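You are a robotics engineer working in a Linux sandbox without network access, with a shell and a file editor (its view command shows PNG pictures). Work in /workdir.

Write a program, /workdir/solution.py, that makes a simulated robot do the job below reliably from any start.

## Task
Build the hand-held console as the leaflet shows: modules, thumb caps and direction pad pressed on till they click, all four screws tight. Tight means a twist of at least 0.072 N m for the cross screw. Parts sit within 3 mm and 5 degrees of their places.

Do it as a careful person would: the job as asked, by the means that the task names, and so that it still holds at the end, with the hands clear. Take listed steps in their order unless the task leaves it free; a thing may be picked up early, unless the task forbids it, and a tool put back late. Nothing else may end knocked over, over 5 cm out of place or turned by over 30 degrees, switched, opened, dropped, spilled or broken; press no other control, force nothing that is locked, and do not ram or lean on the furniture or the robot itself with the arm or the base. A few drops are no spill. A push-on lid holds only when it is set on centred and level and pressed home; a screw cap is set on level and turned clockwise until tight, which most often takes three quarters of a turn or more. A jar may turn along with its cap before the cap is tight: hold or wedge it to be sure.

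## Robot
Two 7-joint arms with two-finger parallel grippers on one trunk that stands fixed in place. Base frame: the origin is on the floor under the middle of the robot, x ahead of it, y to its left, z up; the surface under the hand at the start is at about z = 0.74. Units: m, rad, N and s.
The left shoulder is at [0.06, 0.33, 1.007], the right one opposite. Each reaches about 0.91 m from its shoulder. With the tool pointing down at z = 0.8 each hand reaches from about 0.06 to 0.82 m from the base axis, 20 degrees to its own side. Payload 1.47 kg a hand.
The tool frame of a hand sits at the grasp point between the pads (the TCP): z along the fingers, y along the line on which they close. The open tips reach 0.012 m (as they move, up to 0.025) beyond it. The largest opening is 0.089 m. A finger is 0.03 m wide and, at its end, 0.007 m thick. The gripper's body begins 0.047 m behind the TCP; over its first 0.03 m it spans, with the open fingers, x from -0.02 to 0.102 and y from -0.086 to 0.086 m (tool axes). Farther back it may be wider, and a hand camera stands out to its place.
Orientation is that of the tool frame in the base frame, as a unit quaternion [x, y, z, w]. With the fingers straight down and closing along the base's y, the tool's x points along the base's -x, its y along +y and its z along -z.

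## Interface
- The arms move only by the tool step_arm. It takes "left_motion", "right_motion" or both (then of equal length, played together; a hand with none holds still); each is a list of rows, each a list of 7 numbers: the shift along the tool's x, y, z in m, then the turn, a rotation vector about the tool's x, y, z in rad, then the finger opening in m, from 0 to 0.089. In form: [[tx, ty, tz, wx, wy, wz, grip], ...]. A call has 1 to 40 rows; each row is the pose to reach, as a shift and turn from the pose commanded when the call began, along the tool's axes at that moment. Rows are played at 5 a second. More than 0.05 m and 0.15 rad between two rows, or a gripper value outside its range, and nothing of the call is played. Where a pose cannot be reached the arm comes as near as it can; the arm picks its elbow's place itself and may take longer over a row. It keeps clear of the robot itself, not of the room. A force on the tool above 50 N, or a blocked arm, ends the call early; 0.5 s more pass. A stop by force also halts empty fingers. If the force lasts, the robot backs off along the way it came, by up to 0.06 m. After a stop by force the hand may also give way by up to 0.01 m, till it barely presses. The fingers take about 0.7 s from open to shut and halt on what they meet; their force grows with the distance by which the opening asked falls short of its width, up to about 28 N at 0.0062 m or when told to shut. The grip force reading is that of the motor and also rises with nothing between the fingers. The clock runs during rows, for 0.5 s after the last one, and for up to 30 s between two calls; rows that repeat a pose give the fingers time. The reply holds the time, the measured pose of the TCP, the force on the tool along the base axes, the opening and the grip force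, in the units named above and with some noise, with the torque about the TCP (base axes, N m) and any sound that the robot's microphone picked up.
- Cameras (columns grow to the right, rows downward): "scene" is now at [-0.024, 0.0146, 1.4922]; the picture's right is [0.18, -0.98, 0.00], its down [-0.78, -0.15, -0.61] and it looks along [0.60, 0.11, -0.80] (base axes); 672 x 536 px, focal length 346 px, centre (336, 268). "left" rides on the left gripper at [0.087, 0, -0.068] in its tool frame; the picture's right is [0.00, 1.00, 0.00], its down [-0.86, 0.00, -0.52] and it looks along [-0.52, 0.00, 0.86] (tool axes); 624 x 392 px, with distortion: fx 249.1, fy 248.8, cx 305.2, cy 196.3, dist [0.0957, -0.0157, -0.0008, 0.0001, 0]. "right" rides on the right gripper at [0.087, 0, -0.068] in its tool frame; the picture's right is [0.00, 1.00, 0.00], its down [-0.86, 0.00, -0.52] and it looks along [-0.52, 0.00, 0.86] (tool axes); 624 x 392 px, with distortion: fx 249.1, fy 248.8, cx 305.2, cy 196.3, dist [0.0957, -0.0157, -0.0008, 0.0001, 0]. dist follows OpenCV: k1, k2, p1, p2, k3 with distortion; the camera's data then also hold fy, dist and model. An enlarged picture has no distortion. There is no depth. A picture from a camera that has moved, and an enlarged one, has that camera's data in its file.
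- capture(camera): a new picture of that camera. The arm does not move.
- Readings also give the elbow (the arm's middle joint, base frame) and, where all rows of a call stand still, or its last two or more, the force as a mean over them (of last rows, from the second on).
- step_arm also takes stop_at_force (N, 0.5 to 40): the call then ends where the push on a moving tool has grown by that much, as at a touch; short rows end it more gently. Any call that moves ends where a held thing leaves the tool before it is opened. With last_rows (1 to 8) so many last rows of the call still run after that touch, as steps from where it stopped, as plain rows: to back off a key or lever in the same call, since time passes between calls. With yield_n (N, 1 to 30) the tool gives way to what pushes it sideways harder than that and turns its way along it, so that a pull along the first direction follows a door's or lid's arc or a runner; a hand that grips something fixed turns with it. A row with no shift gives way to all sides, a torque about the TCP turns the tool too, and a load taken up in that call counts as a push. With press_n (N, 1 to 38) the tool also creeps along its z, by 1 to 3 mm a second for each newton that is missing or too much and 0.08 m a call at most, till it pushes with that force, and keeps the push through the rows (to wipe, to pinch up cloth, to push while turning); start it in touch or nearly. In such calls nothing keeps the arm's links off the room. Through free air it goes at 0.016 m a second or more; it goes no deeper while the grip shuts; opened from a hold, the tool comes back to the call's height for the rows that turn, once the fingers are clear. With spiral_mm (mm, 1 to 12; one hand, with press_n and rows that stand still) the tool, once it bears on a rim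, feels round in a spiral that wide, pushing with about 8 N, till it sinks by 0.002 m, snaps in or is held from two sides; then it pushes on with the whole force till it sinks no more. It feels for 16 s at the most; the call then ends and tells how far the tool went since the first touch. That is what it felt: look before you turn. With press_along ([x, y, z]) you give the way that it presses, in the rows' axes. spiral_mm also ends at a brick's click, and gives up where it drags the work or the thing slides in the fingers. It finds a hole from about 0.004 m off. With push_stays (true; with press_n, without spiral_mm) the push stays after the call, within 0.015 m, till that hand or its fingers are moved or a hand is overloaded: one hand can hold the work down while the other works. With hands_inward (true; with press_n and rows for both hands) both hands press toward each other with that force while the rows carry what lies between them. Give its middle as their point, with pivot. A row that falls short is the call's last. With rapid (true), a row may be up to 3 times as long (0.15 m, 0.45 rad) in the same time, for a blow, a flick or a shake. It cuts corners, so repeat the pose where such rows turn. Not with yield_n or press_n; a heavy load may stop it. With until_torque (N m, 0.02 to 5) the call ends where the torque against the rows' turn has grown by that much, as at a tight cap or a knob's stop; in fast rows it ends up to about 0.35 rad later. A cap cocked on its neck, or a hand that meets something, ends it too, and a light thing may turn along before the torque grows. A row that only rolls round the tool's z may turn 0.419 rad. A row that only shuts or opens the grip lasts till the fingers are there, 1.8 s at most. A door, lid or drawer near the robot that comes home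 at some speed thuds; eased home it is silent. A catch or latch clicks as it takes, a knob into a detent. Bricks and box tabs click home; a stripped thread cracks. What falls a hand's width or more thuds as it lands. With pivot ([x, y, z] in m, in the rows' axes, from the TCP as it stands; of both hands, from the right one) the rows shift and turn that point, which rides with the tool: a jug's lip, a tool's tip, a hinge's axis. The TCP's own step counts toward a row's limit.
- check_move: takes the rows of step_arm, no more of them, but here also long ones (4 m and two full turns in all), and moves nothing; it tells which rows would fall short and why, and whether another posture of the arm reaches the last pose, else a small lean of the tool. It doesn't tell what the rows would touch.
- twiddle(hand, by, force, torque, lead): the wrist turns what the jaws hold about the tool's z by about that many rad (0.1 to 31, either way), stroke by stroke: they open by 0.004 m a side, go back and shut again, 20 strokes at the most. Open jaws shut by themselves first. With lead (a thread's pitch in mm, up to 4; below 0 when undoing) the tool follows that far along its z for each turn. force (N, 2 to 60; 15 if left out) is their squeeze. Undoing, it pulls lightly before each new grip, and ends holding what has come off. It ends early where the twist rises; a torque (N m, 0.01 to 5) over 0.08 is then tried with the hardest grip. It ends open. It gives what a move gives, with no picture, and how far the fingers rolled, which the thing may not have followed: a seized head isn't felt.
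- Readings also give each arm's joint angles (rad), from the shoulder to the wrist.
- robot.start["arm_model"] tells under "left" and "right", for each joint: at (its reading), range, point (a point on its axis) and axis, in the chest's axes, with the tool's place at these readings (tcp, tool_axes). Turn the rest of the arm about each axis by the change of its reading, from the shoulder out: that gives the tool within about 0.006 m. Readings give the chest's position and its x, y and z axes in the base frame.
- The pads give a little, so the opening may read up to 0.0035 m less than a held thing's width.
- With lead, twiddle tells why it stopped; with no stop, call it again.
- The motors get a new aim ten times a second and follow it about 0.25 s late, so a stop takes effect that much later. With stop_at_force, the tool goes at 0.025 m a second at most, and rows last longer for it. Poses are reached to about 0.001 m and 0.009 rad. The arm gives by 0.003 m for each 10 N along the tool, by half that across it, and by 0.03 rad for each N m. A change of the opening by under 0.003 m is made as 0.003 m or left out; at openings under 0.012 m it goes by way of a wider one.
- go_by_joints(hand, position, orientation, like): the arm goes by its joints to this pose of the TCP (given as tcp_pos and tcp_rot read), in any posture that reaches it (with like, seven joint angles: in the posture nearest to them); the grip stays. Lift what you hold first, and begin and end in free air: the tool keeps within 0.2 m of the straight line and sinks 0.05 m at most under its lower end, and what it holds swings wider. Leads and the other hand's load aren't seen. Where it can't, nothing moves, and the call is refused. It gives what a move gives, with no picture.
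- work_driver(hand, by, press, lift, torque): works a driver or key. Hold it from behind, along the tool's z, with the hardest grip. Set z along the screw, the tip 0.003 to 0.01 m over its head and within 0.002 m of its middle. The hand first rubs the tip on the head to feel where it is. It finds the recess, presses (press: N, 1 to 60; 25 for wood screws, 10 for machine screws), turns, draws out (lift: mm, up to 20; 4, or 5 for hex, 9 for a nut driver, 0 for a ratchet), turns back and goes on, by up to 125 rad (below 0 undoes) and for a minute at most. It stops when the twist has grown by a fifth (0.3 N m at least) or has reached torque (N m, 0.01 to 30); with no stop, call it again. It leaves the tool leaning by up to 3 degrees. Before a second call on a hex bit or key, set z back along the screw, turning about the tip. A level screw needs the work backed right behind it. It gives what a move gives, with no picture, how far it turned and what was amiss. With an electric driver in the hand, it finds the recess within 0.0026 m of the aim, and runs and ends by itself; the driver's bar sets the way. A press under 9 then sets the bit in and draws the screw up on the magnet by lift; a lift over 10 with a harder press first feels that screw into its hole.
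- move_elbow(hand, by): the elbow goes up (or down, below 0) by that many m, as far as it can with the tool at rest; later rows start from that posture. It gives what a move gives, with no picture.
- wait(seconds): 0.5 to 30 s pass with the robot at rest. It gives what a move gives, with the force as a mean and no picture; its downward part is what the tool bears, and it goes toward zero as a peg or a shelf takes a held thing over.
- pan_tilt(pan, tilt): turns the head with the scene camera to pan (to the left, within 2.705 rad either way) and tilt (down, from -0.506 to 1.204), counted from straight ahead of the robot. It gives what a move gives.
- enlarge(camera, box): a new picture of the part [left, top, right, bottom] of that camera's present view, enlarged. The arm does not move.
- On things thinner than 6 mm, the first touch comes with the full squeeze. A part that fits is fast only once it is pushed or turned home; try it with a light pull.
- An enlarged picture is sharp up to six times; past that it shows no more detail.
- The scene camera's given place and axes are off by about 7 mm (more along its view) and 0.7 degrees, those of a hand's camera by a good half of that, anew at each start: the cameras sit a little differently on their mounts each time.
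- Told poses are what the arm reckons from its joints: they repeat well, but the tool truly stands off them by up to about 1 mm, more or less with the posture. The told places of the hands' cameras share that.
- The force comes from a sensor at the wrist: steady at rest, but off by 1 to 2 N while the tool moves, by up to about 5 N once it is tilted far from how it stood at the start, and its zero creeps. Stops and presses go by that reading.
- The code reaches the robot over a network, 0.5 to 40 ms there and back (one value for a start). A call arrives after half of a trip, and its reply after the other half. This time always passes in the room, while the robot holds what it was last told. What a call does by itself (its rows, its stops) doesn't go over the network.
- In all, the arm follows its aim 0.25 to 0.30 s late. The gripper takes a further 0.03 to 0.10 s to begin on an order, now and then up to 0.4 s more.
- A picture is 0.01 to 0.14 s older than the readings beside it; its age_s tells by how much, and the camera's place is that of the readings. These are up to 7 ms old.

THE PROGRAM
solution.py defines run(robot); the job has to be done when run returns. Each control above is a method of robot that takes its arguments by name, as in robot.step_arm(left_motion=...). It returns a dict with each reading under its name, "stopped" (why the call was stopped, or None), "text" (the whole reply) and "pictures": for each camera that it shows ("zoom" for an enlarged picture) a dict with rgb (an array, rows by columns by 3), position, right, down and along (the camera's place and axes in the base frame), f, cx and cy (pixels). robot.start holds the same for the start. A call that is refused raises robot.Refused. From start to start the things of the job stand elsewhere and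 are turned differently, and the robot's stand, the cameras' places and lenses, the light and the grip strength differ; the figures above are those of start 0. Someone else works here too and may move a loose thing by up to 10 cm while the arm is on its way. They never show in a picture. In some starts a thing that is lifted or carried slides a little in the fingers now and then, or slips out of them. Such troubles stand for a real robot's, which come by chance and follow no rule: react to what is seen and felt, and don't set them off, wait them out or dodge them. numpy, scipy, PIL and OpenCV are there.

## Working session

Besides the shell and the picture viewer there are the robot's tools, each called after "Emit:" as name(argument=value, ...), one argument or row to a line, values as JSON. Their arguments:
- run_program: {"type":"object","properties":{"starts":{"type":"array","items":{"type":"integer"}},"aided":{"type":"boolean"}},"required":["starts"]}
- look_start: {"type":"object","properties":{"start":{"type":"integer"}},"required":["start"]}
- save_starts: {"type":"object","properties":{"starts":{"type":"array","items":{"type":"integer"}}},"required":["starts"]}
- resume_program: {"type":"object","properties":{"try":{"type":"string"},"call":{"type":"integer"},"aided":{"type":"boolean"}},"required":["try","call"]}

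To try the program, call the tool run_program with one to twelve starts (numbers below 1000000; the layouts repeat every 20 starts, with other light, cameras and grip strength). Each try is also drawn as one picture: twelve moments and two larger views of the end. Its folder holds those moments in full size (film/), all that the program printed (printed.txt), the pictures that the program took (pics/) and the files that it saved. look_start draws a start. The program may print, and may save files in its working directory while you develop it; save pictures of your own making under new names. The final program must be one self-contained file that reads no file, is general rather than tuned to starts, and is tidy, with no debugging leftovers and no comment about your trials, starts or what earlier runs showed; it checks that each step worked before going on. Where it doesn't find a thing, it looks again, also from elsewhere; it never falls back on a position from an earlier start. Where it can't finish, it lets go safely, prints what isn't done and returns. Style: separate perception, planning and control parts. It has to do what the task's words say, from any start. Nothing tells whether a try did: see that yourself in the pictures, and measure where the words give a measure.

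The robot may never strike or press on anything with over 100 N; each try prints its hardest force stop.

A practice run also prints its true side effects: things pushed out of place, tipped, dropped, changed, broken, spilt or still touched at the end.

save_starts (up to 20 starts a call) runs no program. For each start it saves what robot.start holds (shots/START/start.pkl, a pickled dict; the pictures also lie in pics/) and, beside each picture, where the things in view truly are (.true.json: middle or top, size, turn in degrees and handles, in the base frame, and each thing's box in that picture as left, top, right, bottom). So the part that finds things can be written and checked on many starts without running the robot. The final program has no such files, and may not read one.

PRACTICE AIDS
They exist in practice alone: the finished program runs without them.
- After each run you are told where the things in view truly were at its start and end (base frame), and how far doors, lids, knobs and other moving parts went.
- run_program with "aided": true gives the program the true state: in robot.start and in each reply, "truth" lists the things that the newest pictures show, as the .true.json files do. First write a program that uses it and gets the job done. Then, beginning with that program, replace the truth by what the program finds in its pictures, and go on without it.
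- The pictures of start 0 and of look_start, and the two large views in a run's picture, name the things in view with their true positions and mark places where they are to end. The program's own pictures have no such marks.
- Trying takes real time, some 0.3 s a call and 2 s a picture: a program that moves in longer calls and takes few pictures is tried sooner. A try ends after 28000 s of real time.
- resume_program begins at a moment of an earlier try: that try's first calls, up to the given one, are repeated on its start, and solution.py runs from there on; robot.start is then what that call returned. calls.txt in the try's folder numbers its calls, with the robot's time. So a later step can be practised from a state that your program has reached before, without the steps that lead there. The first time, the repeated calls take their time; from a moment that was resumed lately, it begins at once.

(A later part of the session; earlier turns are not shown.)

View /workdir/pics/m.png

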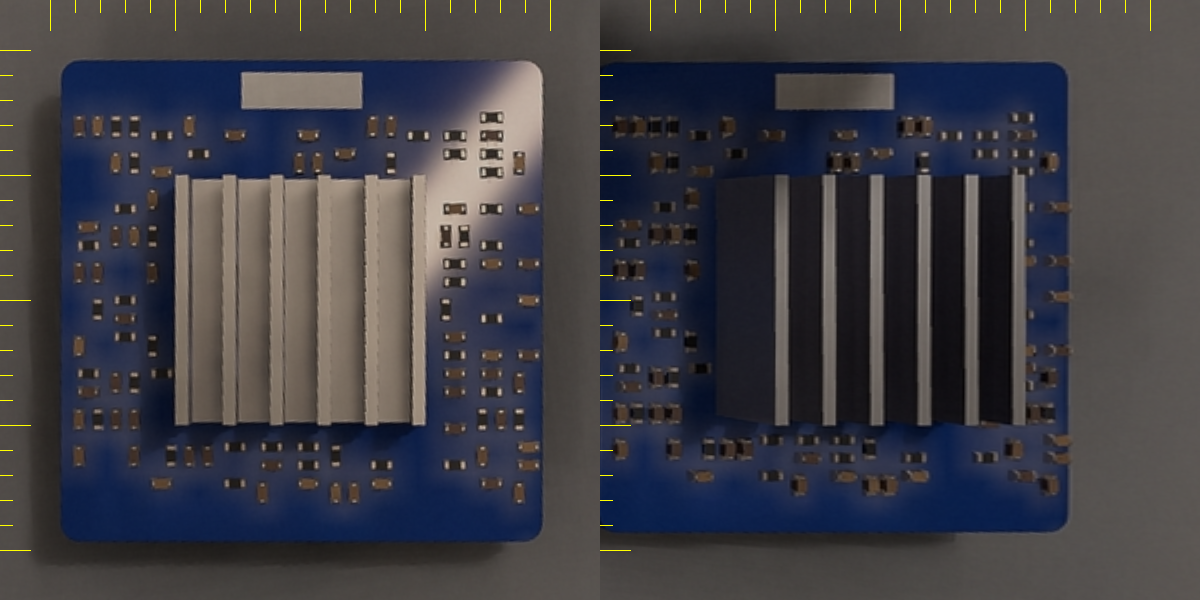

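```bash
cd /workdir; wc -l src/*; cat src/b_models.py
```

```text
    99 src/a_geometry.py
   273 src/b_models.py
   255 src/c_vision.py
   320 src/d_survey.py
   472 src/e_planning.py
   318 src/f_control.py
   641 src/g_job.py
  2378 total

# ======================================================================== part models
# A part's frame has its origin in the middle of its underside. In the finished console x points to
# the player's right and y away from the player.

ALWAYS, OUTWARD, INWARD = 0, 1, -1


def outline_line(a, b, z, seen=ALWAYS, weight=1.0):
    """Points on a level edge from a to b, whose outside lies to the right."""
    a, b = np.array(a, float), np.array(b, float)
    length = np.linalg.norm(b - a)
    count = int(np.clip(length / 2.0, 2, 26))
    margin = min(0.25, 1.5 / length)
    along = unit(b - a)
    return [(*(a + s * (b - a)), z, along[1], -along[0], seen, weight)
            for s in np.linspace(margin, 1 - margin, count)]


def outline_polygon(corners, z, seen=ALWAYS, weight=1.0):
    return [point for a, b in zip(corners, corners[1:] + corners[:1])
            for point in outline_line(a, b, z, seen, weight)]


def outline_rect(x, y, length, width, z, seen=ALWAYS, weight=1.0):
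    corners = [(x + sx * length / 2, y + sy * width / 2) for sx, sy in ((-1, -1), (1, -1), (1, 1), (-1, 1))]
    return outline_polygon(corners, z, seen, weight)


def outline_circle(x, y, diameter, z, seen=ALWAYS, weight=1.0, least=10):
    angles = np.linspace(0, 2 * np.pi, int(np.clip(diameter * 1.6, least, 40)), endpoint=False)
    return [(x + diameter / 2 * np.cos(a), y + diameter / 2 * np.sin(a), z, np.cos(a), np.sin(a), seen, weight)
            for a in angles]


def box(x, y, length, width, bottom, top):
    return x, y, length / 2, width / 2, bottom, top, 0


def cylinder(x, y, diameter, bottom, top):
    return x, y, diameter / 2, diameter / 2, bottom, top, 1


def both_sides(make, places):
    return [item for x, y in places for side in (-1, 1) for item in make(side * x, y)]


class Shape:
    """The visible edges and the solid blocks of a part, with what helps to recognise it.

    `body` is the shape that is fitted in free space, and `own` its pose in this one's frame.
    """

    def __init__(self, name, size, edges, solids, period=2 * np.pi, tint=None, rests=(0,)):
        edges = np.array(edges, float)
        self.name = name
        self.size = np.array(size) * MM
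        self.radius = float(np.hypot(*self.size[:2]) / 2)
        self.points = edges[:, :3] * MM
        self.normals = np.c_[edges[:, 3:5], np.zeros(len(edges))]
        self.tangents = np.cross(UP, self.normals)
        self.seen = edges[:, 5]
        self.weights = edges[:, 6]
        self.solids = np.array(solids, float) * ([MM] * 6 + [1])
        self.period = period
        self.tint = tint
        self.rests = np.array(rests) * MM
        self.body, self.own = self, np.eye(4)

    def edges(self, pose, eye):
        """Edge points and their directions in the base frame, and which of them face the eye."""
        points = apply(pose, self.points)
        facing = np.sum(unit(eye - points) * (self.normals @ pose[:3, :3].T), axis=1)
        return points, self.tangents @ pose[:3, :3].T, (self.seen == ALWAYS) | (facing * self.seen > 0.2)


SCREW_HOLES = [(sx * 110.65, sy * 45.65) for sx, sy in ((-1, -1), (1, 1), (1, -1), (-1, 1))]
CORNERS = [(110.65, -45.65), (110.65, 45.65)]
STUDS = [(94, -22), (94, 30), (20, -22), (20, 33)]
BUTTONS = [(86, -8.4), (86, -23.6), (78.4, -16), (93.6, -16)]

BACK = Shape(
    "back shell", (240, 110, 39),
    outline_rect(0, 0, 240.2, 110.1, 14) + outline_rect(0, 0, 234.1, 104.1, 13.8)
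    + both_sides(lambda x, y: outline_rect(x, y, 5.2, 5.2, 39.1, weight=2), CORNERS)
    + both_sides(lambda x, y: outline_circle(x, y, 6.85, 13), STUDS)
    + both_sides(lambda x, y: outline_circle(x, y, 32, 6.6, weight=0.3), [(57.5, -31)])
    + outline_rect(0, 7, 64.6, 40, 7, weight=0.3),
    [box(0, 0, 240, 110, 0, 3), box(0, -53.5, 240, 3, 0, 14), box(0, 53.5, 240, 3, 0, 14),
     box(-118.5, 0, 3, 110, 0, 14), box(118.5, 0, 3, 110, 0, 14)]
    + both_sides(lambda x, y: [box(x, y, 12, 12, 0, 39)], CORNERS)
    + both_sides(lambda x, y: [cylinder(x, y, 7, 0, 13)], STUDS + [(64, 4)]),
    tint="pale")

BOARD = Shape(
    "main board", (204, 64, 32),
    outline_rect(0, 0, 204, 64.1, 1.5)
    + both_sides(lambda x, y: outline_circle(x, y, 4.5, 1.7, weight=2), [(64, 0)])
    + outline_rect(-23.75, 17, 37.2, 4.9, 8.6) + outline_rect(-23.75, -17, 37.2, 4.9, 8.6)
    + outline_rect(33.15, 14, 21.9, 4.9, 8.6) + outline_rect(33.15, -14, 21.9, 4.9, 8.6)
    + outline_rect(7.95, 0, 13.9, 25.8, 11.1)
    + both_sides(lambda x, y: outline_rect(x, y, 15.9, 15.7, 13.6), [(86, 19)])
    + outline_circle(-86, -16, 18.1, 10.1) + outline_circle(-86, -16, 10, 22.1)
    + outline_circle(86, -16, 28.6, 1.7, OUTWARD)
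    + [point for x, y in BUTTONS for point in outline_circle(x, y, 8.5, 32.1)],
    [box(0, 0, 204, 64, 0, 1.6), box(7.95, 0, 14, 26, 1.6, 11), cylinder(86, -16, 28.6, 1.6, 28),
     cylinder(-86, -16, 18, 1.6, 10), cylinder(-86, -16, 10, 1.6, 22)]
    + [box(x, side * y, length, 4.9, 1.6, 8.6) for x, y, length in ((-23.75, 17, 37.2), (33.15, 14, 21.9))
       for side in (-1, 1)]
    + [cylinder(x, y, 8.5, 28, 32) for x, y in BUTTONS]
    + both_sides(lambda x, y: [box(x, y, 16, 16, 1.6, 13.6), cylinder(x, y, 4, 13, 31)], [(86, 19)])
    + both_sides(lambda x, y: [box(x, y, 9, 9, 1.6, 24.5)], [(47.5, 26.5), (47.5, -26.5)]),
    tint="green", rests=(14, 0))

FRONT = Shape(
    "front shell", (240, 110, 28),
    outline_rect(0, 0, 240.2, 109.9, 28) + outline_rect(0, 4, 94.2, 54.1, 28.2)
    + both_sides(lambda x, y: outline_circle(x, y, 31, 28.2), [(86, -12)])
    + both_sides(lambda x, y: outline_circle(x, y, 21.7, 28.2), [(86, 23)])
    + both_sides(lambda x, y: outline_circle(x, y, 5.5, 28.3, weight=2), CORNERS),
    [box(0, -39, 240, 32, 0, 28), box(0, 43, 240, 24, 0, 28), box(-83.5, 0, 73, 110, 0, 28),
     box(83.5, 0, 73, 110, 0, 28)],
    tint="teal")

SCREEN = Shape(
    "screen", (100, 58, 6),
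    outline_rect(0, 0, 99.2, 57.4, 6.1) + outline_rect(0, 0, 99.8, 58, 0, OUTWARD, 0.5),
    [box(0, 0, 100, 58, 0, 6)], period=np.pi, tint="dark", rests=(14, 0))

BATTERY = Shape(
    "battery", (60, 36, 9.4),
    outline_rect(0, 0, 58, 34.8, 9.4) + outline_rect(0, 0, 59.9, 36, 0, OUTWARD, 0.5)
    + outline_line((-21.6, -17), (-21.6, 17), 9.4, weight=0.5),
    [box(0, 0, 60, 36, 0, 9)], tint="yellow")

SPEAKER = Shape(
    "speaker", (28, 28, 8.6),
    outline_circle(0, 0, 27.9, 8.6) + outline_circle(0, 0, 24.8, 8.6, weight=0.5),
    [cylinder(0, 0, 28, 0, 8.6)], period=0, tint="dark")

PROCESSOR = Shape(
    "processor module", (40, 40, 15),
    outline_rect(0, 0, 40, 40, 7.6) + outline_rect(0, -17.6, 10.1, 3.15, 7.7, weight=2)
    + [point for x in (-10, 10) for point in outline_line((x, -10), (x, 10), 14.6)],
    [box(0, 0, 40, 40, 6, 7.6), box(0, 0, 20, 20, 7.6, 14.6)], tint="blue")

AMPLIFIER = Shape(
    "amplifier module", (24, 34, 15),
    outline_rect(0, 0, 24, 34, 7.6) + outline_rect(0, -14.6, 10.1, 3.15, 7.7, weight=2)
    + both_sides(lambda x, y: outline_circle(x, y, 6.9, 14.4), [(4.4, 3)]),
    [box(0, 0, 24, 34, 6, 7.6)] + both_sides(lambda x, y: [cylinder(x, y, 6.9, 7.6, 14.4)], [(4.4, 3)]),
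    tint="red")

CAP = Shape(
    "thumb cap", (19, 19, 15),
    outline_circle(0, 0, 19, 15) + outline_circle(0, 0, 14.8, 0, OUTWARD, 0.5),
    [cylinder(0, 0, 19, 12.5, 15), cylinder(0, 0, 14.8, 0, 13)], period=0, tint="dark")

PAD = Shape(
    "direction pad", (27, 27, 14),
    [point for k in range(4) for a, b, z in (((4.3, -4.3), (13.5, -4.3), 14), ((13.5, -4.3), (13.5, 4.3), 13.4),
                                            ((13.5, 4.3), (4.3, 4.3), 14))
     for point in outline_line(*apply(turn_z(k * np.pi / 2), [(*a, 0), (*b, 0)])[:, :2], z)],
    [box(0, 0, 27, 8.6, 6, 13.6), box(0, 0, 8.6, 27, 6, 13.6), cylinder(0, 0, 16.5, 0, 6)],
    period=np.pi / 2, tint="orange")

LEAFLET_LEAN = np.radians(28)
LEAFLET = Shape(
    "leaflet", (60, 420, 260),
    [point for y in (-210, -105, 0, 105) for point in outline_line((0, y), (0, y + 105), 0)]
    + [(z * np.tan(LEAFLET_LEAN), side * 210, z, 0, side, ALWAYS, 4) for z in (6, 12, 18, 24) for side in (-1, 1)],
    [box(75, 0, 150, 430, 0, 300)])


class Turned(Shape):
    """A round thing about its own z. Its flanks, given as heights and radii, show as outlines from any side."""

    def __init__(self, name, size, rims, flanks, spacing, solids):
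        super().__init__(name, size, rims, solids, period=0)
        self.flanks = np.array([(z, r0 + (z - z0) * (r1 - r0) / (z1 - z0), (r1 - r0) / (z1 - z0))
                                for flank in flanks for (z0, r0), (z1, r1) in zip(flank, flank[1:])
                                for z in np.arange(z0 + min(spacing, z1 - z0) / 2, z1, spacing)]) * [MM, MM, 1]
        self.weights = np.r_[self.weights, np.ones(2 * len(self.flanks))]

    def edges(self, pose, eye):
        points, tangents, visible = super().edges(pose, eye)
        x, y, z = apply(inverse(pose), eye)
        heights, radii, slopes = np.tile(self.flanks, (2, 1)).T
        grazing = (radii + slopes * (z - heights)) / max(np.hypot(x, y), 1e-6)
        angles = np.arctan2(y, x) + np.repeat((-1, 1), len(self.flanks)) * np.arccos(np.clip(grazing, -1, 1))
        outward = np.c_[np.cos(angles), np.sin(angles), np.zeros(len(angles))]
        return (np.r_[points, apply(pose, outward * radii[:, None] + heights[:, None] * UP)],
                np.r_[tangents, unit(UP + slopes[:, None] * outward) @ pose[:3, :3].T],
                np.r_[visible, np.abs(grazing) < 0.95])


class Lying(Shape):
    """A round thing at rest on the bench, seen from above: a level shape whose x runs from its tip to its back."""

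    def __init__(self, turned, own, size, solids, tint):
        points, tangents, visible = turned.edges(own, UP)
        visible &= ~hidden(points, UP, turned.solids, own)
        rows = [(*point / MM, *unit(np.cross(tangent, UP))[:2], ALWAYS, 1)
                for point, tangent in zip(points[visible], tangents[visible])]
        super().__init__(turned.name, size, rows, solids, tint=tint)
        self.body, self.own = turned, own


def finger_reach(width):
    """How far the finger tips stand beyond the TCP at this opening."""
    return float(np.sqrt(0.055 ** 2 - (width / 2 - 0.009) ** 2) - 0.030)


def gripper_solids(width):
    """The fingers and their links in the tool frame."""
    half, tip = width / 2 / MM, finger_reach(width) / MM
    solids = [solid for side in (-1, 1) for solid in (
        box(0, side * (half + 3.5), 31, 8, tip - 38, tip + 0.5),
        box(0, side * (half + 10.5), 19, 8, tip - 48, tip - 8.5),
        box(0, side * (half / 2 + 28), 30, half + 50, -50, tip - 42))]
    return np.array(solids, float) * ([MM] * 6 + [1])


def hidden(points, eye, solids, pose, inset=0.4 * MM):
    """Which points lie behind one of the solids, seen from the eye."""
    local = inverse(pose)
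    start = apply(local, points)[:, None]
    ray = apply(local, eye) - start
    ray = np.where(np.abs(ray) < 1e-9, 1e-9, ray)
    centre = np.c_[solids[:, :2], solids[:, 4:6].mean(axis=1)]
    half = np.c_[solids[:, 2:4], (solids[:, 5] - solids[:, 4]) / 2] - inset
    ends = np.sort([(centre - half - start) / ray, (centre + half - start) / ray], axis=0)
    enter, leave = np.maximum(ends[0].max(axis=2), 0), np.minimum(ends[1].min(axis=2), 1)
    offset, level = (start - centre)[..., :2], ray[..., :2]
    nearest = np.clip(-(offset * level).sum(axis=2) / (level ** 2).sum(axis=2), enter, leave)
    through_round = np.linalg.norm(offset + nearest[..., None] * level, axis=2) < half[:, 0]
    return ((enter < leave) & ((solids[:, 6] == 0) | through_round)).any(axis=1)


def clearance(points, solids, pose):
    """The least distance from the points to the solids; below zero inside."""
    local = apply(inverse(pose), points)[:, None]
    side = np.abs(local[..., :2] - solids[:, :2])
    gap_box = side - solids[:, 2:4]
    gap_box = np.linalg.norm(np.maximum(gap_box, 0), axis=2) + np.minimum(gap_box.max(axis=2), 0)
    gap = np.where(solids[:, 6] > 0, np.linalg.norm(side, axis=2) - solids[:, 2], gap_box)
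    rise = np.maximum(local[..., 2] - solids[:, 5], solids[:, 4] - local[..., 2])
    return float((np.hypot(np.maximum(gap, 0), np.maximum(rise, 0)) + np.minimum(np.maximum(gap, rise), 0)).min())


SCREW_TIP, SCREW_TOP = -9.5 * MM, 2.5 * MM
SCREW = Turned(
    "screw", (9, 9, 12),
    outline_circle(0, 0, 8.9, -1.5, OUTWARD, least=20) + outline_circle(0, 0, 8.9, 1.1, OUTWARD, least=20)
    + outline_circle(0, 0, 7.35, 2.5, weight=0.5, least=20) + outline_circle(0, 0, 5.7, 2.5, weight=0.5, least=20)
    + outline_circle(0, 0, 3.4, -9.5, OUTWARD, 0.7),
    [[(-8.4, 2.35), (-2.8, 2.35)], [(-1.55, 4.45), (1.2, 4.45)]], 0.75, [cylinder(0, 0, 8.6, -1.5, 2.2)])
LYING_SCREW = Lying(SCREW, shift(z=4.74 * MM) @ turn_y(np.radians(71.3)), (20, 9, 9), [box(-3.5, 0, 13, 9, 0, 9)],
                    "metal")

DRIVER_TIP = -103.3 * MM
BLADE_RIM = outline_circle(0, 0, 6, -87.7, OUTWARD, 3, least=20)
BLADE_FLANKS = [[(-103, 1.2), (-101.5, 2.4), (-99, 2.9), (-88, 2.9)], [(-87, 3), (-6, 3)]]
HANDLE_FLANK = [(0, 10), (1.5, 11.8), (4.5, 13), (9, 13.1), (15, 12.3), (23, 12.5), (30, 13.8), (40, 15.5), (50, 16.2),
                (86, 16.5), (92, 16.2), (96, 15), (99, 12.3), (101, 8.5)]
DRIVER_SOLIDS = [cylinder(0, 0, 5.6, -98, 0), cylinder(0, 0, 23.6, 2, 36), cylinder(0, 0, 29.5, 38, 93)]
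BLADE = Turned("blade", (6, 6, 103), BLADE_RIM, BLADE_FLANKS, 2.5, DRIVER_SOLIDS)
DRIVER = Turned(
    "screwdriver", (33, 33, 205),
    BLADE_RIM + outline_circle(0, 0, 24.6, 23.4, OUTWARD) + outline_circle(0, 0, 32, 85.7, OUTWARD),
    BLADE_FLANKS + [HANDLE_FLANK], 2.5, DRIVER_SOLIDS)
LYING_DRIVER = Lying(DRIVER, shift(z=11.3 * MM) @ turn_y(np.radians(86.3)), (205, 33, 32),
                     [box(-52, 0, 100, 6, 0, 14), box(50, 0, 104, 32, 0, 31)], "yellow")
```

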